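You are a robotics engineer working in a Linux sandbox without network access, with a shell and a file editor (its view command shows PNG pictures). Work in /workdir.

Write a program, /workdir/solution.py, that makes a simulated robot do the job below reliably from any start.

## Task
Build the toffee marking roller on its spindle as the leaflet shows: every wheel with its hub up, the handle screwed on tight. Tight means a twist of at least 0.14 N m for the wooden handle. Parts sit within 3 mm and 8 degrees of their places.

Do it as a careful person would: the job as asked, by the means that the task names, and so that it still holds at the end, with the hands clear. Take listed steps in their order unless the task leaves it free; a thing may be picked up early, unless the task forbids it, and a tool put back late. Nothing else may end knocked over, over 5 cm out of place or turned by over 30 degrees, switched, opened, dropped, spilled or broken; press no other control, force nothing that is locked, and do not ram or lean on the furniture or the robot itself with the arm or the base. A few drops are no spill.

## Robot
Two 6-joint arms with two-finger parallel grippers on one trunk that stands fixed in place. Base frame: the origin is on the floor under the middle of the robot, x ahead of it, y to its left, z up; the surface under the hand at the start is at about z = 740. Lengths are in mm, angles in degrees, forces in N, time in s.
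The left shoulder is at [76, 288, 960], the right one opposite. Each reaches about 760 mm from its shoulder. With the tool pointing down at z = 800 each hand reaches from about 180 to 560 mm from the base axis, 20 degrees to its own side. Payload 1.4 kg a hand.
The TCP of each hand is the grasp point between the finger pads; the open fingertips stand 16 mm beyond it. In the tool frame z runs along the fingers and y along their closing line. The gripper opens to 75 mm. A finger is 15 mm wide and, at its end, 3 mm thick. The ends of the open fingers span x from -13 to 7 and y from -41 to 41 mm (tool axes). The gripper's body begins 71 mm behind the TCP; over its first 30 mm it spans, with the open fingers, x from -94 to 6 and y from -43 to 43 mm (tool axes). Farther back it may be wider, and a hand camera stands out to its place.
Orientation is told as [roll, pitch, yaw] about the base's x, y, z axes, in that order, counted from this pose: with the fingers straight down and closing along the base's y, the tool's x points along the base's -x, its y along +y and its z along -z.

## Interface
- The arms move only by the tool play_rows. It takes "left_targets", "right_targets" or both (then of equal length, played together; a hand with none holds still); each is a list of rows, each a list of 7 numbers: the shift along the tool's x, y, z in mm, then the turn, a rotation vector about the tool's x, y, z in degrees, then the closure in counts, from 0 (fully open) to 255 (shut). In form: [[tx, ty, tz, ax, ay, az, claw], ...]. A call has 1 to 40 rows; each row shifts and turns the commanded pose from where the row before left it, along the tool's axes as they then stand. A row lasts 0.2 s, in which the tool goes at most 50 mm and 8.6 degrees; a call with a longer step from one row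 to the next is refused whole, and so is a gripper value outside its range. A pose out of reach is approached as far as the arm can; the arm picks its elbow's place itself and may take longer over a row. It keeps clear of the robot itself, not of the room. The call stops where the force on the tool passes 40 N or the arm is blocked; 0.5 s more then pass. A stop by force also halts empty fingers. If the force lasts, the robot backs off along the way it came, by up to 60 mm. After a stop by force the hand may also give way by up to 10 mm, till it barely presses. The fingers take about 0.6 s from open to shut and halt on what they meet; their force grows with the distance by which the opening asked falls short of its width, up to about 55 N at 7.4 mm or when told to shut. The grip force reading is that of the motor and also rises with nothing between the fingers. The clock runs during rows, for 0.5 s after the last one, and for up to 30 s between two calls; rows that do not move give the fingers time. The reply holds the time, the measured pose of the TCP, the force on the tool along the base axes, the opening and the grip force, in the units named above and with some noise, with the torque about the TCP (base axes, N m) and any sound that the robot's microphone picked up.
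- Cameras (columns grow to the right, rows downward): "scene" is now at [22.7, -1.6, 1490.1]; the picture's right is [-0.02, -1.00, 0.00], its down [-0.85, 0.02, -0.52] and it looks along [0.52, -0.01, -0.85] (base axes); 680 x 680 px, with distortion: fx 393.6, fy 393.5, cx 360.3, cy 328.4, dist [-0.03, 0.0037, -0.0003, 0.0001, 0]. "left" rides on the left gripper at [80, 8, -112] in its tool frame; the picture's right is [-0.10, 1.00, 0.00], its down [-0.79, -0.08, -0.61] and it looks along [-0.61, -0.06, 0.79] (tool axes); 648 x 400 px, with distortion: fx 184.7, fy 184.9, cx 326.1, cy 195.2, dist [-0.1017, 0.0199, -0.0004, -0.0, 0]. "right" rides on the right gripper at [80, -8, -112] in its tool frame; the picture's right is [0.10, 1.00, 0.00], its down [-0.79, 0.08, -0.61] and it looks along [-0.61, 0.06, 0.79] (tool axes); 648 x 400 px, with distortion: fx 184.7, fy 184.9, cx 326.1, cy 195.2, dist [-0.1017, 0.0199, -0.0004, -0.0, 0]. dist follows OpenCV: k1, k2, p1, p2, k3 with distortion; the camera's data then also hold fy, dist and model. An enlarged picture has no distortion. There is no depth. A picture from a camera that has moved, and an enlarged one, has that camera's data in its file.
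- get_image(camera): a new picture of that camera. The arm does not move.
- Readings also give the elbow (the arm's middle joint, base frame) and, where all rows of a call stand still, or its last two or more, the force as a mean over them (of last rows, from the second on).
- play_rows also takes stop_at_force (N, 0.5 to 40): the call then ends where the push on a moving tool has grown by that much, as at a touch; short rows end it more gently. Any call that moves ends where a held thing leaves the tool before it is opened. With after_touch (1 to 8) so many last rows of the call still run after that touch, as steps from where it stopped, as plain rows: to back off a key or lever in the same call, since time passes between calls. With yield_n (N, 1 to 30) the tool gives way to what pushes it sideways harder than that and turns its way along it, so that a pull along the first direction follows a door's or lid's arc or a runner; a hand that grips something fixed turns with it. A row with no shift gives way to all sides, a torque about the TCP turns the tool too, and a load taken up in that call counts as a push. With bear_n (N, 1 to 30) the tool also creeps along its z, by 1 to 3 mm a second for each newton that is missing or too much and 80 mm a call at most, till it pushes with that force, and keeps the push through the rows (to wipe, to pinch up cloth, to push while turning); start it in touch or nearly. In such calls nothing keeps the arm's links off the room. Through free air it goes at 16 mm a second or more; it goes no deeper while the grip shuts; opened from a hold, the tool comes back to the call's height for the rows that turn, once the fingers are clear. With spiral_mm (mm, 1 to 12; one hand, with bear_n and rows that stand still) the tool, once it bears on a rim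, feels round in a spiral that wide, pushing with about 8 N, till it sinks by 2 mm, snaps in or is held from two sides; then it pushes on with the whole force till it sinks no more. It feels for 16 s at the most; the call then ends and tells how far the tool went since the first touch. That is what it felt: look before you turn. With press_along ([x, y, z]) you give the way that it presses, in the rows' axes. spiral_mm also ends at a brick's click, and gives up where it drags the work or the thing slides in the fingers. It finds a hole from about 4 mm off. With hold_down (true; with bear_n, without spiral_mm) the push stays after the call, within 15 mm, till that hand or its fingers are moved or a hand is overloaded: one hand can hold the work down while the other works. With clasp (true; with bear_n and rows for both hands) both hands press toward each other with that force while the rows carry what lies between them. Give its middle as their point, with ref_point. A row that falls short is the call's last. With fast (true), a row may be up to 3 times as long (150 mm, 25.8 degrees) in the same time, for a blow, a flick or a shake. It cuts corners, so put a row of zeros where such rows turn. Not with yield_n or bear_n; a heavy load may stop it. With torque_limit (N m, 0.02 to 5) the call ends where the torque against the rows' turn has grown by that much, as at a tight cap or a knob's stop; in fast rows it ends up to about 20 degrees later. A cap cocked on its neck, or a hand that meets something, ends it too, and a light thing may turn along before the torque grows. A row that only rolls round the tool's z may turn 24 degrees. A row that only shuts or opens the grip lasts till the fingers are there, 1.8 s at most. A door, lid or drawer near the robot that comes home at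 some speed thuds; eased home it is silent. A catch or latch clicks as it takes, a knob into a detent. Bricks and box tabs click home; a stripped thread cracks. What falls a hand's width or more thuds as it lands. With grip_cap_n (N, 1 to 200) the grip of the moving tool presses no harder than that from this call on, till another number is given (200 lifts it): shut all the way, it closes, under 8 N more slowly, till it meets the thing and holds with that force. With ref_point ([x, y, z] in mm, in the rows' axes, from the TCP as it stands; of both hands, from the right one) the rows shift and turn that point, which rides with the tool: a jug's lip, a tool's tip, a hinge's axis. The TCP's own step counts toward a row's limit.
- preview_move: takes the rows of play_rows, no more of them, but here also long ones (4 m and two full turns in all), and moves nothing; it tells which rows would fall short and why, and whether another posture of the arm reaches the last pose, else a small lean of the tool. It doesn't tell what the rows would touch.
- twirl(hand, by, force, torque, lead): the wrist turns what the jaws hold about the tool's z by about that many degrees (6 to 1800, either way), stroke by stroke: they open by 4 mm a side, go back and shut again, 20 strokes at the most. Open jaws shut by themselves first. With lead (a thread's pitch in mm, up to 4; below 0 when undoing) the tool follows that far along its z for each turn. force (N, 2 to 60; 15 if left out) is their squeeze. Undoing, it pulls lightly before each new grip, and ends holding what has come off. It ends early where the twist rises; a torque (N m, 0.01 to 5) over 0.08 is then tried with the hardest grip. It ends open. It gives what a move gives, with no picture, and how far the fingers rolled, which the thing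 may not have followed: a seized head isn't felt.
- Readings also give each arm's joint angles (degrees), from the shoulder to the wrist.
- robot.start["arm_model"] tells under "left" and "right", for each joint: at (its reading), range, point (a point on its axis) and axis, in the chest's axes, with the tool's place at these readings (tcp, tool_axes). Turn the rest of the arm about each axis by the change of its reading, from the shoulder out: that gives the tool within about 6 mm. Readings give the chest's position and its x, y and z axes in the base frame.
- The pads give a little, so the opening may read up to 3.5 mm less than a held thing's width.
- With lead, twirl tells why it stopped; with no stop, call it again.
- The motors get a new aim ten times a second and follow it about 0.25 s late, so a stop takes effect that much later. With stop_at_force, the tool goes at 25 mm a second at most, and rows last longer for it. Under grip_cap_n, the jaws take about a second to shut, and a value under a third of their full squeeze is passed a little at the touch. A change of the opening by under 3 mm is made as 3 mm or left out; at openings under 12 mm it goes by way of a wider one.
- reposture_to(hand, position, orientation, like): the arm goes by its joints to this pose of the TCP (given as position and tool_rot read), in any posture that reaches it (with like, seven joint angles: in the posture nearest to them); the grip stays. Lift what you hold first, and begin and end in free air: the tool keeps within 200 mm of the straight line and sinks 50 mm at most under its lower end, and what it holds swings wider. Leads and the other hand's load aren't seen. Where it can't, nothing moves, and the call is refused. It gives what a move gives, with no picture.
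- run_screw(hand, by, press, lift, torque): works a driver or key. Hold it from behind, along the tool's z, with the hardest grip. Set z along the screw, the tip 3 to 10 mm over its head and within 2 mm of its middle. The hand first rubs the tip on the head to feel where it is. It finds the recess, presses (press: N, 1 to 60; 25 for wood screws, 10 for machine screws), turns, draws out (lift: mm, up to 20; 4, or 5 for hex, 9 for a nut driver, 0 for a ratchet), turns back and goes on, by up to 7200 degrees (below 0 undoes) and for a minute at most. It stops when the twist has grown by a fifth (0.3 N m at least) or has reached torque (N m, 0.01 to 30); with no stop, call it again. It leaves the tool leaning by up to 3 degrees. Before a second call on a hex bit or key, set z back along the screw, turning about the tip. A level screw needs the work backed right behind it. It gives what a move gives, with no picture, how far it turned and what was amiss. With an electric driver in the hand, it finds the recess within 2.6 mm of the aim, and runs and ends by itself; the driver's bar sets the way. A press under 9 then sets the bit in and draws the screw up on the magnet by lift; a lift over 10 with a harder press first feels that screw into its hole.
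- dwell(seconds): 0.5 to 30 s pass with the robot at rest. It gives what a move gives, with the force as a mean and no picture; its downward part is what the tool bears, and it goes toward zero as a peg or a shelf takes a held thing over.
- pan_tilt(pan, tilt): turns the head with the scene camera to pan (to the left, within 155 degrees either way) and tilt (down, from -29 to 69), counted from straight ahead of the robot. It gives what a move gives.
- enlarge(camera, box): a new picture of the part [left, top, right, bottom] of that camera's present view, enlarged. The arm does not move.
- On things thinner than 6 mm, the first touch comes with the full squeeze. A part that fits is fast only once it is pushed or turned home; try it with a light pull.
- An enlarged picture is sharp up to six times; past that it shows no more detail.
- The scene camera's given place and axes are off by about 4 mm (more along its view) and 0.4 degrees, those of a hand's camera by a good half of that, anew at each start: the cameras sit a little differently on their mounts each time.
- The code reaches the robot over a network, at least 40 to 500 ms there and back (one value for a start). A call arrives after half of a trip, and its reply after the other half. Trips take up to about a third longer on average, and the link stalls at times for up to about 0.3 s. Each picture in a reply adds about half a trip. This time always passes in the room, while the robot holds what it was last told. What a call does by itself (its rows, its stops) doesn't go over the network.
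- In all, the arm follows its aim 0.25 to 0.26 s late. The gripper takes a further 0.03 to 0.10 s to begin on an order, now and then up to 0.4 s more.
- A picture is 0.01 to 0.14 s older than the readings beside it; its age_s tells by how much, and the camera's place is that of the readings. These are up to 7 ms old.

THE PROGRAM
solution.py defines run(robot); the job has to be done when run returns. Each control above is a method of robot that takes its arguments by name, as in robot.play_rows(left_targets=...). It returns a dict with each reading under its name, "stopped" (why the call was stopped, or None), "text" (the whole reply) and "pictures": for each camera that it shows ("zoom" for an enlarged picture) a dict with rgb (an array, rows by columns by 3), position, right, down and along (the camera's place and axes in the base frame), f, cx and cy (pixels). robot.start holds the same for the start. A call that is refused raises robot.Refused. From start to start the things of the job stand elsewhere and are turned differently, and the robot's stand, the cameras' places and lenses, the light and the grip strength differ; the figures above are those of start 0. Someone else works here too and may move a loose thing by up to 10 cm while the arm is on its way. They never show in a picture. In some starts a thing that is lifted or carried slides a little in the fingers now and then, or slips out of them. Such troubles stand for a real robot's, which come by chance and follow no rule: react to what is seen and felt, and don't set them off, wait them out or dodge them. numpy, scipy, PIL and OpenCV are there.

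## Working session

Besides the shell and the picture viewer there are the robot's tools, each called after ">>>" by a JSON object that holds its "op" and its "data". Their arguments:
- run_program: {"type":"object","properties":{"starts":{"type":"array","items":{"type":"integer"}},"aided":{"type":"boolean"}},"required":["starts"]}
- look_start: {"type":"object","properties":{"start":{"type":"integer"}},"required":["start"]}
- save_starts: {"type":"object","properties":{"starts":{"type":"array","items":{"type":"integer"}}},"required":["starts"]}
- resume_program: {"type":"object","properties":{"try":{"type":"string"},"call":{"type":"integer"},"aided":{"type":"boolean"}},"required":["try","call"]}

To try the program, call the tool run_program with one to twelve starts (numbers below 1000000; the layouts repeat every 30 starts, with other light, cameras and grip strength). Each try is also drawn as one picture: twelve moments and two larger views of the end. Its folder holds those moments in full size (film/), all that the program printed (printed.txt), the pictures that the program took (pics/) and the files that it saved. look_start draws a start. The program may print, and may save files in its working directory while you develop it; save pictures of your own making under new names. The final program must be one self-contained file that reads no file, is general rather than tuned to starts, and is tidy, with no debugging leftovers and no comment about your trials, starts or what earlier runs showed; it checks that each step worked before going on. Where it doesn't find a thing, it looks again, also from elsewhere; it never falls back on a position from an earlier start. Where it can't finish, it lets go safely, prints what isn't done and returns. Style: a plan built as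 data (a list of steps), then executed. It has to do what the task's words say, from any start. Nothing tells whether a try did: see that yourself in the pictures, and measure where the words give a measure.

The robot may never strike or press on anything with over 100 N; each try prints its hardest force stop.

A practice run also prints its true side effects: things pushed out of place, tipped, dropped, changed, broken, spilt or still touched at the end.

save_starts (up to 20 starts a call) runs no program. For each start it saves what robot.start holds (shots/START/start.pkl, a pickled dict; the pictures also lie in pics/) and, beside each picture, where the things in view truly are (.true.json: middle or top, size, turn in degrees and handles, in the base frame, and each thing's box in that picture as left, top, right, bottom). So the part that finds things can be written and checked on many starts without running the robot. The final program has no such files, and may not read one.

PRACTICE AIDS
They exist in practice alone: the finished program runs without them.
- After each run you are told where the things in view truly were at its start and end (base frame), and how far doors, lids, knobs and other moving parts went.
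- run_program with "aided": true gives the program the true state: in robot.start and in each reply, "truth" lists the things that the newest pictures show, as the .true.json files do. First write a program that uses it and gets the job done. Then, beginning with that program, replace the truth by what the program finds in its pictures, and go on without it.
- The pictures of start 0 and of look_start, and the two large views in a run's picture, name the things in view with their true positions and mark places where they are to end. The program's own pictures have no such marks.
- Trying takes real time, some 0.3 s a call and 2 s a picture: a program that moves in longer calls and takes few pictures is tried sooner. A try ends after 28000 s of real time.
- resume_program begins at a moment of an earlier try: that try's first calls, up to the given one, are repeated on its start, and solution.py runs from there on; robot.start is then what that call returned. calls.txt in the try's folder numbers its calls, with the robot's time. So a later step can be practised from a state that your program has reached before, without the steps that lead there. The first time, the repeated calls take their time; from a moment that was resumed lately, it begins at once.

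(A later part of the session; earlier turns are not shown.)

```bash
cd /workdir/src; cat e_finding.py f_motion.py
```

```text
# ---------------------------------------------------------------------------------------------
# Finding things in a picture
# ---------------------------------------------------------------------------------------------


@dataclass(eq=False)
class Find:
    """A part seen at a place on the table; yaw is None where it stands upright."""
    kind: str
    place: np.ndarray
    yaw: object
    score: float

    @property
    def pose(self):
        return resting_pose(self.kind, self.place, self.yaw)


def sample(image, pixels):
    return cv2.remap(image.astype(np.float32), pixels.astype(np.float32), None, cv2.INTER_LINEAR)


def best_places(grid, scores, count, apart):
    for _ in range(count):
        place = grid[peak(scores)]
        scores = scores * (norm(grid - place, axis=2) > apart)
        yield place


def guess_stand(view):
    """Places of dark blocks with bright table to both of their sides, the likeliest first."""
    grid = grid_around(np.array([520, 0, TABLE]), 300, 340, 4)
    grey = sample(cv2.blur(view.rgb.mean(2), (3, 3)), view.project(grid + 16 * UP))
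    beside = cv2.blur(grey, (5, 15))
    scores = np.minimum(beside[:, :-40], beside[:, 40:]) / (cv2.blur(grey, (15, 15))[:, 20:-20] + 5)
    return best_places(grid[:, 20:-20], scores, 3, 60)


def fit_stand(view, grid, screens=()):
    """Fits the stand near a grid's points, allowing for a camera that is a little off: score and pose."""
    origin = grid[peak(sweep(view, STAND, EYE, grid, screens))]

    def place(values):
        return turn(values[3:]), origin + values[:3]

    fit = fit_outline([view], STAND, place, (6, 6, 4, 1, 1, 3), screens=screens, reaches=(8, 6, 4, 3, 2, 2))
    return fit.score, place(fit.values)


def side_grid(view, origin, reach_across, reach_up, step):
    """Points on an upright grid that faces the view."""
    return origin + grid_around(0, reach_across, reach_up, step) @ side_axes(view, origin).T


def side_axes(view, point):
    """Columns: level across the line of sight to a point, up, and level along that line."""
    return rot_z(heading(point - view.position))[:, [1, 2, 0]]


def fit_from_side(view, shape, axes, origin, reach_across, reach_up, screens):
    """Fits an upright thing; the values are its shifts across and up, and its lean to the side."""
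    frame, grid = side_axes(view, origin), side_grid(view, origin, reach_across, reach_up, 1.5 / view.scale(origin))
    scores = sweep(view, shape, axes, grid, screens) - 0.004 * norm(grid - origin, axis=2)
    shift = (grid[peak(scores)] - origin) @ frame

    def place(values):
        return turn(-values[2] * frame[:, 2]) @ axes, origin + frame[:, :2] @ values[:2]

    return fit_outline([view], shape, place, (reach_across, reach_up + 0.3, 3), (*shift[:2], 0), screens)


def find_rod(view, tip, screens):
    """How far to the side the top of the rod is seen, and the score of that.

    Steel shows little outline, so the ripple of the thread counts too; it is strongest at both flanks.
    """
    patch = side_grid(view, tip - 10 * UP, 16, 8, 0.2)
    pixels, heights = view.project(patch), patch[0, :, 2]
    grey = sample(view.rgb.mean(2), pixels)
    weights = sample(~view.cover(screens), pixels) * np.hanning(len(heights) + 8)[4:-4] + 1e-3
    ripple = abs((grey - cv2.blur(grey, (15, 1))) * weights @ np.exp(2j * np.pi * heights / PITCH)) / weights.sum(1)
    shifts = np.linspace(-8, 8, 81)
    inside, flanks = abs(shifts) < 5.1, abs(abs(shifts) - 4.7) < 0.35
    kernel = inside / inside.sum() + flanks / flanks.sum() - 2.0 * ~inside / (~inside).sum()
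    line, sight = side_grid(view, tip, 8, 0, 0.2), side_axes(view, tip)[:, 2]
    edges = np.max([sweep(view, UPPER_ROD, turn(lean * sight), line, screens)[:, 0] for lean in (-0.6, 0, 0.6)], axis=0)
    scores = edges + 0.3 * np.convolve(np.log10(ripple + 0.4), kernel, "valid") - 0.003 * shifts ** 2
    return shifts[scores.argmax()], scores.max()


def sweep_leaflet(view, shape, grid, yaws):
    """The place and yaw at which the leaflet fits best."""
    scores = np.array([sweep(view, shape, rot_z(yaw) @ LEAFLET_LEAN, grid) for yaw in yaws])
    best = peak(scores)
    return grid[best[1:]], yaws[best[0]]


def spacers_shown(view, axes, origin):
    """The colours of the spacers that the leaflet's steps add, or None where one is not clear."""
    masks, colours = colour_masks(view.rgb), []
    for ys, zs in PANELS[2::2]:
        y, z = np.meshgrid(np.arange(ys[0] - 10, ys[1]), np.arange(zs[1] - 45, zs[1] + 5))
        pixels = view.project(np.dstack([0 * y, y, z]) @ axes.T + origin)
        (less, _), (more, colour) = sorted((sample(masks[kind], pixels).sum(), kind) for kind in ("red", "blue"))
        if more < 60 + 3 * less:
            return None
        colours.append(colour)
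    return colours


def fit_part(view, kind, guess, yaws, reach, screens):
    """The best fit of a part near a place on the table, starting from each of some yaws."""
    grid = grid_around(guess, reach, reach, max(reach / 20, 1.5 / view.scale(guess)))
    scores = []
    for yaw in yaws:
        axes, foot = resting_pose(kind, np.zeros(3), yaw)
        scores.append(sweep(view, SHAPES[kind], axes, grid + foot, screens))
    best = peak(np.array(scores))

    def find(values, score=0.0):
        yaw = yaws[best[0]]
        return Find(kind, grid[best[1:]] + (*values[:2], 0), yaw if yaw is None else yaw + values[2], score)

    fit = fit_outline([view], SHAPES[kind], lambda values: find(values).pose, (10, 10, 10), screens=screens)
    return find(fit.values, fit.score if fit.seen > 0.2 else 0.0)


def refit_part(view, find, screens):
    """Fits a part that is about where expected; its height is left free, as the camera's is not exact."""
    shape = SHAPES[find.kind]

    def moved(values, score=0.0):
        return Find(find.kind, find.place + values[:3], find.yaw if find.yaw is None else find.yaw + values[3], score)

    axes, foot = find.pose
    seen = locate(view, shape, axes, foot, 10, screens).values
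    fits = [fit_outline([view], shape, lambda values: moved(values).pose, (6, 6, 4, 5),
                        [*(seen - foot + farther * (seen - view.position)), 0], screens, (8, 6, 4, 3, 2, 2))
            for farther in (0, -0.035, 0.035)]
    fit = max(fits, key=lambda fit: fit.score - 0.004 * norm(fit.values[:3]))
    return moved(fit.values, fit.score if fit.seen > 0.2 else 0.0)


def colour_share(view, masks, hidden, find):
    """How much of a found part shows its own colours."""
    body, *others = (view.cover([screen]) for screen in SHAPES[find.kind].screens(*find.pose, 0)[::-1])
    if find.kind == "collar":
        return 1 - np.any(list(masks.values()), axis=0)[body].mean()
    patches = [(masks[find.kind], body & ~hidden)] + [(masks["wheel"], other & ~body & ~hidden) for other in others]
    return min([mask[patch].mean() for mask, patch in patches if patch.sum() > 0.04 * body.sum()] or [0.0])


def filled(mask):
    mask = cv2.morphologyEx(mask.astype(np.uint8), cv2.MORPH_CLOSE, np.ones((3, 3)))
    return cv2.drawContours(mask, cv2.findContours(mask, cv2.RETR_EXTERNAL, cv2.CHAIN_APPROX_NONE)[0], -1, 1, -1) > 0


def looks_right(view, find, screens):
    masks = {kind: filled(mask) for kind, mask in colour_masks(view.rgb).items()}
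    return find.score > 0.3 and find.score + 0.4 * colour_share(view, masks, view.cover(screens), find) > 0.6


def long_ways(view, mask, place):
    """Both headings along the stretch of a mask around a place."""
    spots = view.at_height(np.argwhere(mask)[:, ::-1], TABLE + 14)[:, :2]
    spots = spots[norm(spots - place[:2], axis=1) < 60]
    along = heading(np.linalg.eigh(np.cov(spots.T))[1][:, 1])
    return along, along + 180


def coloured_parts(view, on_table, screens):
    """Wheels, spacers and the handle: patches of their colours that their outlines fit."""
    masks = {kind: filled(mask) for kind, mask in colour_masks(view.rgb).items()}
    hidden, finds = view.cover(screens), []
    for kind in ("handle", "wheel", "red", "blue"):
        open_patches = masks[kind] & ~hidden
        for _ in range(14):
            depth = cv2.distanceTransform(open_patches.astype(np.uint8), cv2.DIST_L2, 3)
            pixel = peak(depth)[::-1]
            guess = view.at_height(pixel, TABLE + 10) - 10 * UP
            if depth.max() < max(2, 2.5 * view.scale(guess)):
                break
            tries = []
            if on_table(guess) and kind == "handle":
                tries = [fit_part(view, kind, guess, way + np.arange(-18, 19, 6), 36, screens)
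                         for way in long_ways(view, open_patches, guess)]
            elif on_table(guess):
                tries = [fit_part(view, kind, guess, [None], RADIUS[kind], screens)]
                if kind != "wheel" and tries[0].score < 0.7:
                    lying = fit_part(view, kind, guess, np.arange(0, 180, 12), RADIUS[kind], screens)
                    tries.append(replace(lying, score=lying.score - 0.08))
            tries = [find for find in tries if find.score > 0.25 and colour_share(view, masks, hidden, find) > 0.65]
            open_patches &= norm(np.indices(depth.shape).T - pixel, axis=2).T > 2 * depth.max()
            if tries:
                finds.append(max(tries, key=lambda find: find.score))
                screens = [*screens, *SHAPES[kind].screens(*finds[-1].pose, 2)]
                hidden = view.cover(screens)
                open_patches &= ~hidden
    return finds


def grey_parts(view, on_table, screens, middle, reach):
    """The collar: its outline is tried all over the table."""
    grid = grid_around(middle, reach, reach, 2.5)
    pixels = view.project(grid + 5 * UP)
    hidden = view.cover(screens)
    scores = sweep(view, SHAPES["collar"], EYE, grid) * on_table(grid) * (sample(~hidden, pixels) > 0.5)
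    masks, finds = colour_masks(view.rgb), []
    for guess in best_places(grid, scores, 6, 20):
        find = fit_part(view, "collar", guess, [None], 4, screens)
        if find.score > 0.45 and colour_share(view, masks, hidden, find) > 0.8:
            finds.append(find)
    return sorted(finds, key=lambda find: -find.score)[:1]
# ---------------------------------------------------------------------------------------------
# Keeping clear, finding routes and moving the soft arms
# ---------------------------------------------------------------------------------------------

LEAST_STEP = np.array([0.12, 0.35, 0.28, 0.5, 0.45, 0.33])  # of a joint that breaks loose
JOINT_SETS = [list(chosen) for count in range(1, 7) for chosen in itertools.combinations(range(6), count)]
ROBOT_BOXES = [((-70, -412, 850), (163, 412, 900)), ((-90, -110, 0), (110, 110, 900)), ((-75, -55, 0), (35, 55, 1600))]


class Trouble(Exception):
    """A step did not work out."""


class Stopped(Trouble):
    """The robot ended a move early."""


def friction(hand, q):
    """How far a command leads a sliding joint either way, and the middle of that dead band."""
    load = gravity_load(hand, q)
    band = (0.36, 0.29, 0.16, 1.09, 1.1, 0.86) + abs(load) * (0, 0.144, 0.157, 0.18, 0, 0)
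    return band, load * (0, -0.027, -0.05, 0, 0, 0)


def hand_balls(hand, opening):
    """Balls (x, y, z, radius) that cover the gripper and its camera, in tool axes."""
    balls = [(x, y, -76, 17) for x in (-11, -44, -77) for y in (-29, 0, 29)]
    balls += [(-44, 0, -105, 34), (-44, 0, -140, 34), (-80, 0, -98, 22), (89, 8 * SIDE[hand], -123, 20)]
    balls += [(x, 8 * SIDE[hand], -122, 8) for x in (0, 15, 30, 45, 60)]
    balls += [(x, side * (opening / 2 + y), z, radius) for side in (-1, 1) for x, y, z, radius in (
        (0, 0, 10, 5), (-2, 1, -4, 8), (-14, 1, -8, 8), (-4, 6, -22, 11), (-24, 4, -24, 10), (-6, 18, -48, 15),
        (-28, 14, -48, 15), (-54, 6, -50, 14), (-80, 2, -54, 13))]
    return np.array(balls, float)


def arm_balls(hand, q, tool_balls):
    """Balls that cover the arm and what rides on its tool, in the base frame."""
    tcp, axes, (_, top, elbow, wrist, cuff, _), joint_axes = chain(hand, q)
    out = np.cross(cuff - wrist, joint_axes[1]) / 74
    links = [(*top + (elbow - top) * t, 46) for t in (0.6, 0.8)] + [(*elbow, 58)]
    links += [(*elbow + (wrist - elbow) * t, 48 - 10 * t) for t in (0.2, 0.4, 0.6, 0.8)]
    links += [(*wrist, 44), (*cuff, 40), (*cuff + 55 * out, 42), (*wrist + 30 * out, 40)]
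    return np.vstack([np.c_[tool_balls[:, :3] @ axes.T + tcp, tool_balls[:, 3]], links])


def signed_distance(beyond):
    return norm(np.maximum(beyond, 0), axis=-1) + np.minimum(beyond.max(-1), 0)


class Room:
    """Boxes (low and high corner), turned slabs and upright posts (x, y, radius, top) to keep clear of."""

    def __init__(self, boxes=(), posts=(), slabs=()):
        self.boxes = np.array([*ROBOT_BOXES, *boxes], float)
        self.posts = np.array(posts, float).reshape(-1, 4)
        self.slabs = list(slabs)

    def gaps(self, balls):
        points = balls[:, None, :3]
        gaps = [signed_distance(np.maximum(self.boxes[:, 0] - points, points - self.boxes[:, 1]))]
        radial = norm(points[..., :2] - self.posts[:, :2], axis=-1) - self.posts[:, 2]
        gaps.append(signed_distance(np.stack([radial, points[..., 2] - self.posts[:, 3]], -1)))
        gaps += [signed_distance(abs((points - centre) @ axes) - half) for centre, axes, half in self.slabs]
        return np.hstack(gaps).min(1) - balls[:, 3]


def straight_path(hand, start, tcp, axes):
    """Joint angles along the tool's straight way to a pose, or None where the arm cannot follow."""
    tcp0, axes0 = forward(hand, start)
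    spin = turn_of(axes @ axes0.T)
    count = max(1, math.ceil(max(norm(tcp - tcp0) / 12, norm(spin) / 3)))
    path = [start]
    for share in np.arange(1, count + 1) / count:
        q = inverse(hand, tcp0 + (tcp - tcp0) * share, turn(spin * share) @ axes0)
        if margin(q) < min(4, margin(start) - 0.1) or abs(q - path[-1]).max() > 12:
            return None
        path.append(q)
    return path[1:]


def joint_path(start, goal):
    count = max(1, math.ceil(abs(goal - start).max() / 2.5))
    return list(np.linspace(start, goal, count + 1)[1:])


def find_route(hand, start, goal, gap, wanted=22):
    """A path that keeps the wanted gap, less so only near its two ends; None if there is none."""
    ends = [(forward(hand, q)[0], gap(q)) for q in (start, goal)]

    def free(q):
        tcp = forward(hand, q)[0]
        return gap(q) >= min(wanted, *[room - 1.5 + 0.15 * norm(tcp - end) for end, room in ends])

    def leg(first, last):
        for path in (straight_path(hand, first, *forward(hand, last)), joint_path(first, last)):
            if path and all(map(free, path[::-1][::2])):
                return path
        return None

    if path := leg(start, goal):
        return path
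    random = np.random.default_rng(0)
    vias = [start + (goal - start) * random.uniform(-0.1, 1.1) + random.normal(size=6) * random.uniform(4, 28)
            for _ in range(500)]
    vias = sorted((q for q in vias if margin(q) > 6 and gap(q) > wanted),
                  key=lambda q: norm(q - start) + norm(q - goal))
    heads, tails = [], []
    for via in vias[:150]:
        head, tail = leg(start, via), leg(via, goal)
        if head and tail:
            return head + tail
        heads += [head] if head else []
        tails += [(via, tail)] if tail else []
    for head, (via, tail) in itertools.product(heads[:14], tails[:14]):
        if middle := leg(head[-1], via):
            return head + middle + tail
    return None


class Link:
    """The robot with its latest readings."""

    def __init__(self, robot):
        self.robot, self.reading = robot, robot.start

    def call(self, control, **arguments):
        try:
            reply = getattr(self.robot, control)(**arguments)
        except self.robot.Refused as refusal:
            raise Trouble(f"{control} was refused: {refusal}") from refusal
        if "left_position" in reply:
            self.reading = reply
        return reply


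class Arm:
    """One arm. Paths and poses are true ones; only `read` and `command` are in the motors' terms."""

    def __init__(self, hand, link, estimate):
        self.hand, self.link, self.estimate = hand, link, estimate
        self.command, self.claw, self.hold = None, 0, None

    @property
    def read(self):
        return inverse(self.hand, *pose_of(self.link.reading, self.hand))

    @property
    def joints(self):
        return self.read + self.estimate.joint_error(self.hand, self.read)

    @property
    def tool(self):
        return forward(self.hand, self.joints)

    @property
    def opening(self):
        return self.link.reading[self.hand + "_width"]

    def point(self, offset):
        tcp, axes = self.tool
        return tcp + axes @ offset

    def tool_balls(self):
        balls = hand_balls(self.hand, self.opening)
        return np.vstack([balls, self.hold.balls]) if self.hold else balls

    def fingers(self, grow=1.0):
        return finger_screens(self.tool, self.opening, grow)

    def anchor(self):
        """Sets the command to where the arm stands, so that rows count from a known pose."""
        here = self.read
        tcp, axes = forward(self.hand, here)
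        angles = Rotation.from_matrix(axes @ TOOL_DOWN).as_euler("xyz", degrees=True)
        self.link.call("reposture_to", hand=self.hand, position=tcp.tolist(), orientation=angles.tolist(),
                       like=list(self.link.reading[self.hand + "_joint angles"]))
        self.command = here

    def strain(self):
        """How far the command leads each joint, in dead bands."""
        if self.command is None:
            self.anchor()
        band, middle = friction(self.hand, self.read)
        return (self.command - self.read - middle) / band

    def leading(self, reading, strain):
        band, middle = friction(self.hand, reading)
        return reading + middle + strain * band

    def play(self, commands, still=0, **options):
        """Runs through commanded joint angles; raises Trouble where it does not get to their end."""
        if self.command is None:
            self.anchor()
        commands, rows = [self.command, *commands], []
        for before, after in zip(commands, commands[1:]):
            (tcp0, axes0), (tcp, axes) = forward(self.hand, before), forward(self.hand, after)
            spin = turn_of(axes0.T @ axes)
            count = max(1, math.ceil(max(norm(tcp - tcp0) / 48, norm(spin) / 8.4)))
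            rows += [[*((tcp - tcp0) @ axes0 @ turn(spin * k / count) / count).tolist(),
                      *(spin / count).tolist(), self.claw] for k in range(count)]
        rows += [[0] * 6 + [self.claw]] * still
        self.command = None
        for first in range(0, len(rows), 40):
            reply = self.link.call("play_rows", **{self.hand + "_targets": rows[first:first + 40]}, **options)
            if reply["stopped"]:
                self.command = self.read if "now the measured one" in reply["stopped"] else None
                raise Stopped(reply["stopped"])
            if any("out of reach" in key for key in reply):
                raise Trouble(f"the {self.hand} arm fell short")
        self.command = commands[-1]

    def follow(self, path, every=1):
        """Follows a path, slowly near its ends, with the command leading each joint by its friction."""
        strain, commands = self.strain().clip(-1, 1), []
        readings = [self.read] + [self.estimate.reading_for(self.hand, q) for q in path]
        for before, after in zip(readings, readings[1:]):
            strain = (strain + 6 * (after - before)).clip(-1, 1)
            commands.append(self.leading(after, strain))
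        self.play([command for index, command in enumerate(commands)
                   if index % every == 0 or not 2 < index < len(commands) - 4], still=2)

    def glide(self, *poses, every=1):
        """Goes straight from one tool pose to the next."""
        path = [self.joints]
        for pose in poses:
            leg = straight_path(self.hand, path[-1], *pose)
            if leg is None:
                raise Trouble(f"the {self.hand} arm cannot go straight there")
            path += leg
        self.follow(path[1:], every)

    def grip(self, opening, **options):
        self.claw = int(round(255 * (1 - opening / 75)))
        self.play([], still=1, **options)

    def settle(self, pose, offset, within, lean=1.0, tries=14):
        """Nudges the joints towards a tool pose till a point of the tool is in place; tells whether it is.

        Joints stick and slip, so each nudge uses the few of them that promise the least error.
        """
        target, axes = pose[0] + pose[1] @ offset, pose[1]
        weights = 1 / np.array([*within, lean, lean, 3 * lean])
        pushed, boldness = np.zeros(6), np.full(6, 0.75)
        for attempt in range(tries + 1):
            tcp, now, points, joint_axes = chain(self.hand, self.joints)
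            point = tcp + now @ offset
            error = np.r_[target - point, turn_of(axes @ now.T)] * weights
            if abs(error).max() < 1 or attempt == tries:
                self.relax()
                return abs(error).max() < 1
            slopes = np.c_[np.radians(np.cross(joint_axes, point - points)), joint_axes].T * weights[:, None]

            def outcome(chosen):
                part, least, step = slopes[:, chosen], LEAST_STEP[chosen], np.zeros(6)
                step[chosen] = wish = np.linalg.solve(part.T @ part + 0.02 * np.eye(len(chosen)), part.T @ error)
                likely = np.sign(wish) * np.maximum(abs(wish), 0.85 * least)
                return norm(error - part @ likely) ** 2 + norm(part * least / 3) ** 2, step

            step = min(map(outcome, JOINT_SETS), key=lambda result: result[0])[1]
            way, strain, band = np.sign(step), self.strain(), friction(self.hand, self.read)[0]
            boldness[way * pushed < 0] *= 0.6
            wanted, fresh = abs(step) / band, boldness + abs(step) / band
            further = way * strain + np.maximum(0.6 * wanted, 0.4 * LEAST_STEP / band)
            push = np.where(way == pushed, further, fresh).clip(None, wanted + 2)
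            command = self.leading(self.read, np.where(way, way * push, strain.clip(-0.35, 0.35)))
            self.play([(self.command + 3 * command) / 4, command], still=1)
            pushed = way

    def relax(self):
        """Takes the strain off the joints, so that they do not creep."""
        self.play([self.leading(self.read, self.strain().clip(-0.3, 0.3))])
```

```bash
cd /workdir/src; cat g_bench.py h_choosing.py
```

```text
# ---------------------------------------------------------------------------------------------
# What is known of the bench, and how it is kept up to date
# ---------------------------------------------------------------------------------------------

STOCK = {"wheel": 5, "red": 2, "blue": 2, "collar": 1, "handle": 1}
FURNITURE = np.array([  # keep-out boxes around the table, from the foot of the stand
    ((-325, 455, -800), (900, 2000, 1800)), ((-390, 490, -800), (0, 560, 1800)),
    ((60, -2000, -800), (900, -470, 190)), ((470, -2000, -800), (3000, 2000, 1800)),
    ((-35, -35, 0), (35, 35, 59)), ((-13, -58, 0), (13, 58, 8))])


@dataclass(eq=False)
class Part:
    """A loose part; the estimate keeps its place under its name. Yaw is None where it stands upright."""
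    name: str
    kind: str
    yaw: object

    @property
    def middle(self):
        axes, foot = resting_pose(self.kind, np.zeros(3), self.yaw)
        return foot + axes[:, 2] * HEIGHT[self.kind] / 2


def corners(centre, half):
    return centre + np.array(list(itertools.product((-1, 1), repeat=3))) * half


class Bench:
    def __init__(self, link, estimate):
        self.link, self.estimate = link, estimate
        self.lenses = {camera: View(camera, picture) for camera, picture in link.reading["pictures"].items()}
        self.parts, self.stack, self.leaflet, self.serial = [], [], None, itertools.count()

    @property
    def stand(self):
        return self.estimate.place("spindle")

    @property
    def tip(self):
        return self.estimate.place("spindle", TIP)

    @property
    def seat(self):
        """Height above the table at which the next part comes to rest."""
        return FLANGE + sum(HEIGHT[kind] for kind in self.stack)

    def place(self, part):
        return self.estimate.place(part.name)

    def pose(self, part):
        return resting_pose(part.kind, self.place(part), part.yaw)

    def on_table(self, points, border=0):
        offset = points[..., :2] - self.stand[:2]
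        return ((offset > TABLE_TOP[0] + border) & (offset < TABLE_TOP[1] - border)).all(-1)

    def missing(self):
        """The kinds of which fewer are known than the job needs."""
        known = [part.kind for part in self.parts] + self.stack
        return [kind for kind, count in STOCK.items() if known.count(kind) < count]

    def stack_screens(self, grow):
        seats = np.cumsum([FLANGE] + [HEIGHT[kind] for kind in self.stack])
        return [screen for kind, seat in zip(self.stack, seats)
                for screen in SHAPES[kind].screens(EYE, self.stand + seat * UP, grow)]

    def fixed_screens(self, grow=3.0):
        return STAND.screens(EYE, self.stand, grow) + self.stack_screens(grow) + SHEET.screens(*self.leaflet, grow)

    def part_screens(self, skip=None):
        return [screen for part in self.parts if part is not skip
                for screen in SHAPES[part.kind].screens(*self.pose(part), 2.0)]

    def room(self, skip=None, table=True, spindle=True):
        """What an arm has to keep clear of."""
        stand, (axes, origin) = self.stand, self.leaflet
        boxes = [*FURNITURE + stand] + table * [np.c_[TABLE_TOP, (-60, 0)] + stand]
        slabs = [(origin + axes @ (50, 0, 150), axes, (55, 215, 158))]
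        posts = [(*stand[:2], 17, TABLE + FLANGE)]
        if spindle:
            posts += [(*stand[:2], 6, TABLE + TIP), (*stand[:2], 30 if self.stack else 6, TABLE + self.seat)]
        for part in self.parts:
            radius, height, place = RADIUS[part.kind], HEIGHT[part.kind], self.place(part)
            if part is not skip and part.yaw is None:
                posts.append((*place[:2], radius, TABLE + height))
            elif part is not skip:
                slabs.append((place + part.middle, self.pose(part)[0], (radius, radius, height / 2)))
        return Room(boxes, posts, slabs)

    def picture(self, camera):
        picture = self.link.call("get_image", camera=camera)["pictures"][camera]
        self.lenses[camera] = View(camera, picture)
        return self.estimate.view(camera, picture)

    def zoom(self, camera, points):
        """An enlarged picture that holds some points."""
        lens = self.lenses[camera]
        if camera in SIDE:
            lens.joints = inverse(camera, *pose_of(self.link.reading, camera))
        self.estimate.correct(lens)
        pixels = lens.project(points)
        low, high = pixels.min(0).clip(0, lens.size), pixels.max(0).clip(0, lens.size)
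        size = np.maximum(high - low, lens.size / 5.5)
        low = ((low + high - size) / 2).clip(0, lens.size - size)
        high = low + size
        reply = self.link.call("enlarge", camera=camera, box=[int(value) for value in (*low, *high)])
        return self.estimate.view(camera, reply["pictures"]["zoom"])

    def learn_stand(self, view, axes, origin):
        return self.estimate.learn(view, [
            Sighting("spindle", height * UP, view.project(origin + height * axes[:, 2]),
                     blur * view.scale(origin + height * UP)) for height, blur in ((30, 0.4), (TIP, 0.8))])

    def find_stand(self):
        for guess in guess_stand(self.picture("scene")):
            view = self.zoom("scene", corners(guess + 140 * UP, (60, 80, 145)))
            score, (axes, origin) = fit_stand(view, grid_around(guess, 36, 30, 1.2))
            if score > 0.5:
                self.estimate.add("spindle", origin[:2], (30, 30))
                self.learn_stand(view, axes, origin)
                return True
        return False

    def read_leaflet(self):
        """Finds the leaflet behind the stand and gives the colours of its spacers, or None."""
        grid = grid_around(self.stand + (220, 0, 0), 90, 300, 6)
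        origin, yaw = sweep_leaflet(self.picture("scene"), SHEET, grid, np.arange(-18, 19, 3))
        view = self.zoom("scene", corners(origin + (70, 0, 130), (110, 240, 140)))
        origin, yaw = sweep_leaflet(view, LEAFLET, grid_around(origin, 50, 16, 2), yaw + np.arange(-4, 5))
        self.leaflet = rot_z(yaw) @ LEAFLET_LEAN, origin
        return spacers_shown(view, *self.leaflet)

    def learn_part(self, view, part, place, afresh=False):
        """Takes in where both flanks of a part are seen; a place that does not agree is learnt afresh."""
        if afresh:
            self.estimate.add(part.name, place[:2], (30, 30))
        flanks = [part.middle + side * side_axes(view, place)[:, 0] for side in (-12, 12)]
        sightings = [Sighting(part.name, flank, view.project(place + flank), 0.6 + 0.25 * view.scale(place))
                     for flank in flanks]
        if not self.estimate.learn(view, sightings) and not afresh:
            self.learn_part(view, part, place, afresh=True)

    def note(self, view, find):
        """The known part that a find is, or else a new one."""
        for part in self.parts:
            if part.kind == find.kind and norm(self.place(part) - find.place) < 7:
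                part.yaw = find.yaw
                return part
        part = Part(f"{find.kind} {next(self.serial)}", find.kind, find.yaw)
        self.learn_part(view, part, find.place, afresh=True)
        self.parts.append(part)
        return part

    def scan(self, camera, middle, reach, screens=()):
        """Looks at a square of the table; gives the parts seen, and forgets those that are plainly gone."""
        view = self.zoom(camera, corners(middle, (reach, reach, 0)))
        screens = [*screens, *self.fixed_screens()]
        finds = coloured_parts(view, self.on_table, screens)
        screens += [screen for find in finds for screen in SHAPES[find.kind].screens(*find.pose, 2)]
        if "collar" not in self.stack:
            finds += grey_parts(view, self.on_table, screens, middle, reach + 20)
        seen = [self.note(view, find) for find in finds]
        for kind, count in STOCK.items():
            unseen = [part for part in self.parts if part.kind == kind and part not in seen]
            unseen.sort(key=lambda part: -SHAPES[kind].outline(view, *self.pose(part), screens)[2])
            excess = sum(part.kind == kind for part in self.parts) + self.stack.count(kind) - count
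            self.parts = [part for part in self.parts if part not in unseen[:max(excess, 0)]]
        return seen

    def take_bearings(self, view):
        """Learns from all the coloured parts that a hand's wide picture shows; gives their number."""
        masks = colour_masks(view.rgb)
        patches, options = {kind: blobs(masks[kind]) for kind in ("wheel", "red", "blue")}, []
        for part in self.parts:
            axes, foot = self.pose(part)
            if part.kind in patches and (foot - view.position) @ view.axes[:, 2] > 0.4 * norm(foot - view.position):
                centre, area = centre_and_area(view.project(SHAPES[part.kind].points @ axes.T + foot))
                bias = view.project(self.place(part) + part.middle) - centre
                options.append([Sighting(part.name, part.middle, spot + bias, 0.5) for spot, size in patches[part.kind]
                                if 0.8 < size / area < 1.35 and norm(spot - centre) < 50])
        return len(self.estimate.learn(view, self.estimate.match(view, options)))
# ---------------------------------------------------------------------------------------------
# Choosing how to take a part and how to bring it to the spindle
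# ---------------------------------------------------------------------------------------------

HOVER = 40.0  # above a grasp, where the move through the room ends
OVER_TIP = 22.0  # the same above the spindle's tip
LOWERING_TILT = 64.0  # keeps the gripper's body off the rod deep down
STROKE = 90.0


@dataclass
class Hold:
    """How a part sits in the fingers: its axes and its foot, in tool axes."""
    kind: str
    axes: np.ndarray
    foot: np.ndarray

    @property
    def tilt(self):
        """The tool's tilt at which the part is upright."""
        return heading(-self.axes[[2, 0], 2])

    @property
    def balls(self):
        radius, height, up = RADIUS[self.kind], HEIGHT[self.kind], self.axes[:, 2]
        if self.kind == "wheel":
            return np.c_[self.foot + circle(24, 4, 10) @ self.axes.T, np.full(10, 6)]
        return np.array([[*self.foot + up * z, radius] for z in np.arange(min(radius, height / 2), height - 4, 14)])

    def centred(self):
        """The hold once the closing fingers have squared the part and pushed it to their middle."""
        axes = turn(np.degrees(np.cross(self.axes[:, 2], self.axes[:, 2] * (1, 0, 1)))) @ self.axes
        return Hold(self.kind, axes, self.foot * (1, 0, 1))

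    def part_pose(self, tool):
        return tool[1] @ self.axes, tool[0] + tool[1] @ self.foot

    def upright(self, foot, azimuth):
        """The tool pose that holds the part upright with its foot at a point."""
        axes = tool_axes(azimuth, self.tilt)
        axes = turn(np.degrees(np.cross(axes @ self.axes[:, 2], UP))) @ axes
        return foot - axes @ self.foot, axes


def hold_at(kind, part_pose, tool):
    return Hold(kind, tool[1].T @ part_pose[0], (part_pose[1] - tool[0]) @ tool[1])


def jaw_gap(kind):
    return 44 if kind == "collar" else 37


@dataclass
class Grasp:
    """A way to take a resting part. For a lying one the azimuth counts from its yaw, and along is off its middle."""
    hand: str
    kind: str
    azimuth: float
    tilt: float
    lean: float = 0.0
    along: float = 0.0
    merit: float = 0.0

    @property
    def pinch(self):
        """The point between the fingertips that comes down at the part's place, in tool axes."""
        return np.array([np.clip(self.tilt / 7, -6, 6), 0, CORNER[2]])

    def pose(self, place, yaw):
        """The tool's pose with the fingertips just above the table, or above a wheel's disc."""
        axes = rot_z(self.azimuth + (yaw or 0)) @ rot_x(self.lean) @ tool_axes(0, self.tilt)
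        tips = np.array([(x, side * jaw_gap(self.kind) / 2, CORNER[2]) for x in (-6, 6) for side in (-1, 1)])
        height = (5.5 if self.kind == "wheel" else 2) - ((tips - self.pinch) @ axes[2]).min()
        return place + rot_z(yaw or 0) @ (self.along, 0, height) - axes @ self.pinch, axes

    def hold(self, place, yaw):
        """How the part will sit: the closing fingers straighten it if they lean."""
        return hold_at(self.kind, resting_pose(self.kind, place, yaw), replace(self, lean=0).pose(place, yaw))


def raised(pose, height):
    return pose[0] + height * UP, pose[1]


def swung(pose, centre, angle):
    """A pose turned about the upright line through a point."""
    return centre + rot_z(angle) @ (pose[0] - centre), rot_z(angle) @ pose[1]


def azimuth_of(pose):
    return heading(pose[1][:, 1]) - 90


def backed_off(pose):
    return pose[0] + rot_z(azimuth_of(pose)) @ (-70, 0, 20), pose[1]


def lowering(start, depth):
    """Tool poses that take a part down the rod from a pose at its tip; it pivots in the fingers on a long way."""
    if depth < 65:
        return [raised(start, -depth)]
    axes = tool_axes(azimuth_of(start), max(LOWERING_TILT, heading(-start[1][2, [2, 0]])))
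    level = start[0] + (start[1] - axes) @ CORNER, axes
    return [raised(start, -40), raised(level, -60), raised(level, -depth)]


def clearance(hand, room, tool_balls):
    return lambda q: room.gaps(arm_balls(hand, q, tool_balls)).min()


def ease(hand, poses, gap, least_gap):
    """How comfortable some poses are for an arm, or None where one of them will not do."""
    margins, gaps = [], []
    for pose in poses:
        q = inverse(hand, *pose)
        margins.append(margin(q))
        if margins[-1] < 6:
            return None
        gaps.append(gap(q))
        if gaps[-1] < least_gap:
            return None
    return min(*margins, 22) + 12 * math.log(min(*gaps, 30) / 30)


def azimuths(hand, point, reach, step=10):
    """Headings of the tool around that of the arm, with what each costs."""
    natural = heading(point - shoulder(hand))
    return [(natural + offset, 0.06 * abs(offset)) for offset in range(-reach, reach + 1, step)]


def best_first(grasps):
    return sorted(grasps, key=lambda grasp: -grasp.merit)


class Chooser:
    """Weighs the ways to do the next step on the bench as it is now known."""

    def __init__(self, bench):
        self.bench, self.known = bench, {}
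        self.depth = TIP - bench.seat - 8  # below the spindle's tip, where the next part is let go

    def mountings(self, hand, hold):
        """Merit and azimuth of each way to put a held part on the spindle, the best first."""
        tip, ways = self.bench.tip, []
        gap = clearance(hand, self.bench.room(spindle=False), hand_balls(hand, 50))
        for azimuth, cost in azimuths(hand, tip, 70) if 30 < hold.tilt < 105 else []:
            start = hold.upright(tip, azimuth + (STROKE / 2 if hold.kind == "handle" else 0))
            poses = [raised(start, OVER_TIP), start]
            if hold.kind == "handle":
                poses += [swung(raised(start, -12), tip, -STROKE * share) for share in (0, 0.25, 0.5, 0.75, 1)]
                poses.append(backed_off(poses[-3]))
            else:
                poses += lowering(start, self.depth)
                poses.append(backed_off(poses[-1]))
            if (merit := ease(hand, poses, gap, 12)) is not None:
                ways.append((merit - cost, azimuth_of(start)))
        return sorted(ways, reverse=True)

    def mounting_merit(self, hand, hold):
        key = hand, hold.kind, round(hold.tilt)
            self.known[key] = self.mountings(hand, hold)
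        return self.known[key][0][0] if self.known[key] else None

    def grasps(self, part, place, yaw, styles, to_mount=False, least_gap=4):
        """Ways to take a part if it were at a place; styles are (tilt, lean, along, cost)."""
        ways, room = [], self.bench.room(skip=part, table=False)
        for hand in SIDE:
            gap = clearance(hand, room, hand_balls(hand, jaw_gap(part.kind)))
            headings = azimuths(hand, place, 120, 8) if yaw is None else [(0, 0), (180, 0)]
            for (*style, cost), (azimuth, turn_cost) in itertools.product(styles, headings):
                grasp = Grasp(hand, part.kind, azimuth, *style)
                pose = grasp.pose(place, yaw)
                later = self.mounting_merit(hand, grasp.hold(place, yaw)) if to_mount else 0
                merit = None if later is None else ease(hand, [pose, raised(pose, HOVER)], gap, least_gap)
                if merit is not None:
                    ways.append(replace(grasp, merit=merit + later - cost - turn_cost))
        return best_first(ways)

    def direct(self, part, place, yaw):
        """Grasps with which a part can go straight on to the spindle."""
        if yaw is not None:
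            styles = [(tilt, 0, HEIGHT[part.kind] / 12, -0.4 * tilt) for tilt in (0, -20, -30)]
        else:
            styles = [(45, 0, 0, 0), (49, 0, 0, 3), (40, 0, 0, 3)] + [(51, 0, 0, 5)] * (part.kind == "wheel")
        return self.grasps(part, place, yaw, styles, to_mount=True, least_gap=9)

    def any_grasps(self, part):
        """Grasps with which a part can at least be moved to a better place."""
        leans = (0, -12, 12) if part.kind in ("red", "blue") and part.yaw is None else (0,)
        shifts = (0, -16, 20) if part.kind == "handle" else (0,)
        styles = [(tilt, lean, along, 0.05 * abs(tilt - 30) + 0.6 * abs(lean) + 0.2 * abs(along))
                  for tilt in (-30, -15, 0, 15, 30, 40, 49) for lean in leans for along in shifts]
        return self.grasps(part, self.bench.place(part), part.yaw, styles)

    def setting_down(self, part, grasp, to_mount):
        """A free spot, the part's yaw and the grasp there; if wished, such that it can be mounted from there."""
        bench, hand, ways = self.bench, grasp.hand, []
        room = bench.room(skip=part, table=False)
        gap = clearance(hand, room, hand_balls(hand, 50))
        spots = grid_around(bench.stand, 200, 320, 40).reshape(-1, 3)
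        spots = spots[bench.on_table(spots, 55) & (room.gaps(np.c_[spots + 5 * UP, np.full(len(spots), 45)]) > 18)]
        for spot in sorted(spots, key=lambda spot: norm(spot[:2] - (380, 80 * SIDE[hand])))[:50]:
            for azimuth, cost in sorted(azimuths(hand, spot, 100, 20), key=lambda option: option[1]):
                yaw = None if part.yaw is None else azimuth - grasp.azimuth
                there = replace(grasp, lean=0, azimuth=azimuth if yaw is None else grasp.azimuth)
                pose = there.pose(spot, yaw)
                if (merit := ease(hand, [pose, raised(pose, HOVER)], gap, 18)) is None:
                    continue
                if onward := self.direct(part, spot, yaw) if to_mount else [grasp]:
                    ways.append((merit - cost + onward[0].merit, spot, yaw, there))
                if yaw is None:
                    break
            if len(ways) >= 6:
                break
        return max(ways, key=lambda way: way[0])[1:] if ways else None

    def vantage(self, hand, target, height, gap, liking):
        """A tool pose whose camera looks at a point from the side and a height above it, or None."""
        ways, offset = [], self.bench.estimate.mounts[hand][0]
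        for (azimuth, cost), distance, tilt in itertools.product(azimuths(hand, target, 90), (230, 270, 310), (45, 62)):
            axes = tool_axes(azimuth, tilt)
            pose = target + rot_z(azimuth) @ (-distance, 0, height) - axes @ offset, axes
            if (merit := ease(hand, [pose], gap, 24)) is not None:
                ways.append((merit - cost - 0.05 * distance + liking(azimuth), pose))
        return max(ways, key=lambda way: way[0])[1] if ways else None
```

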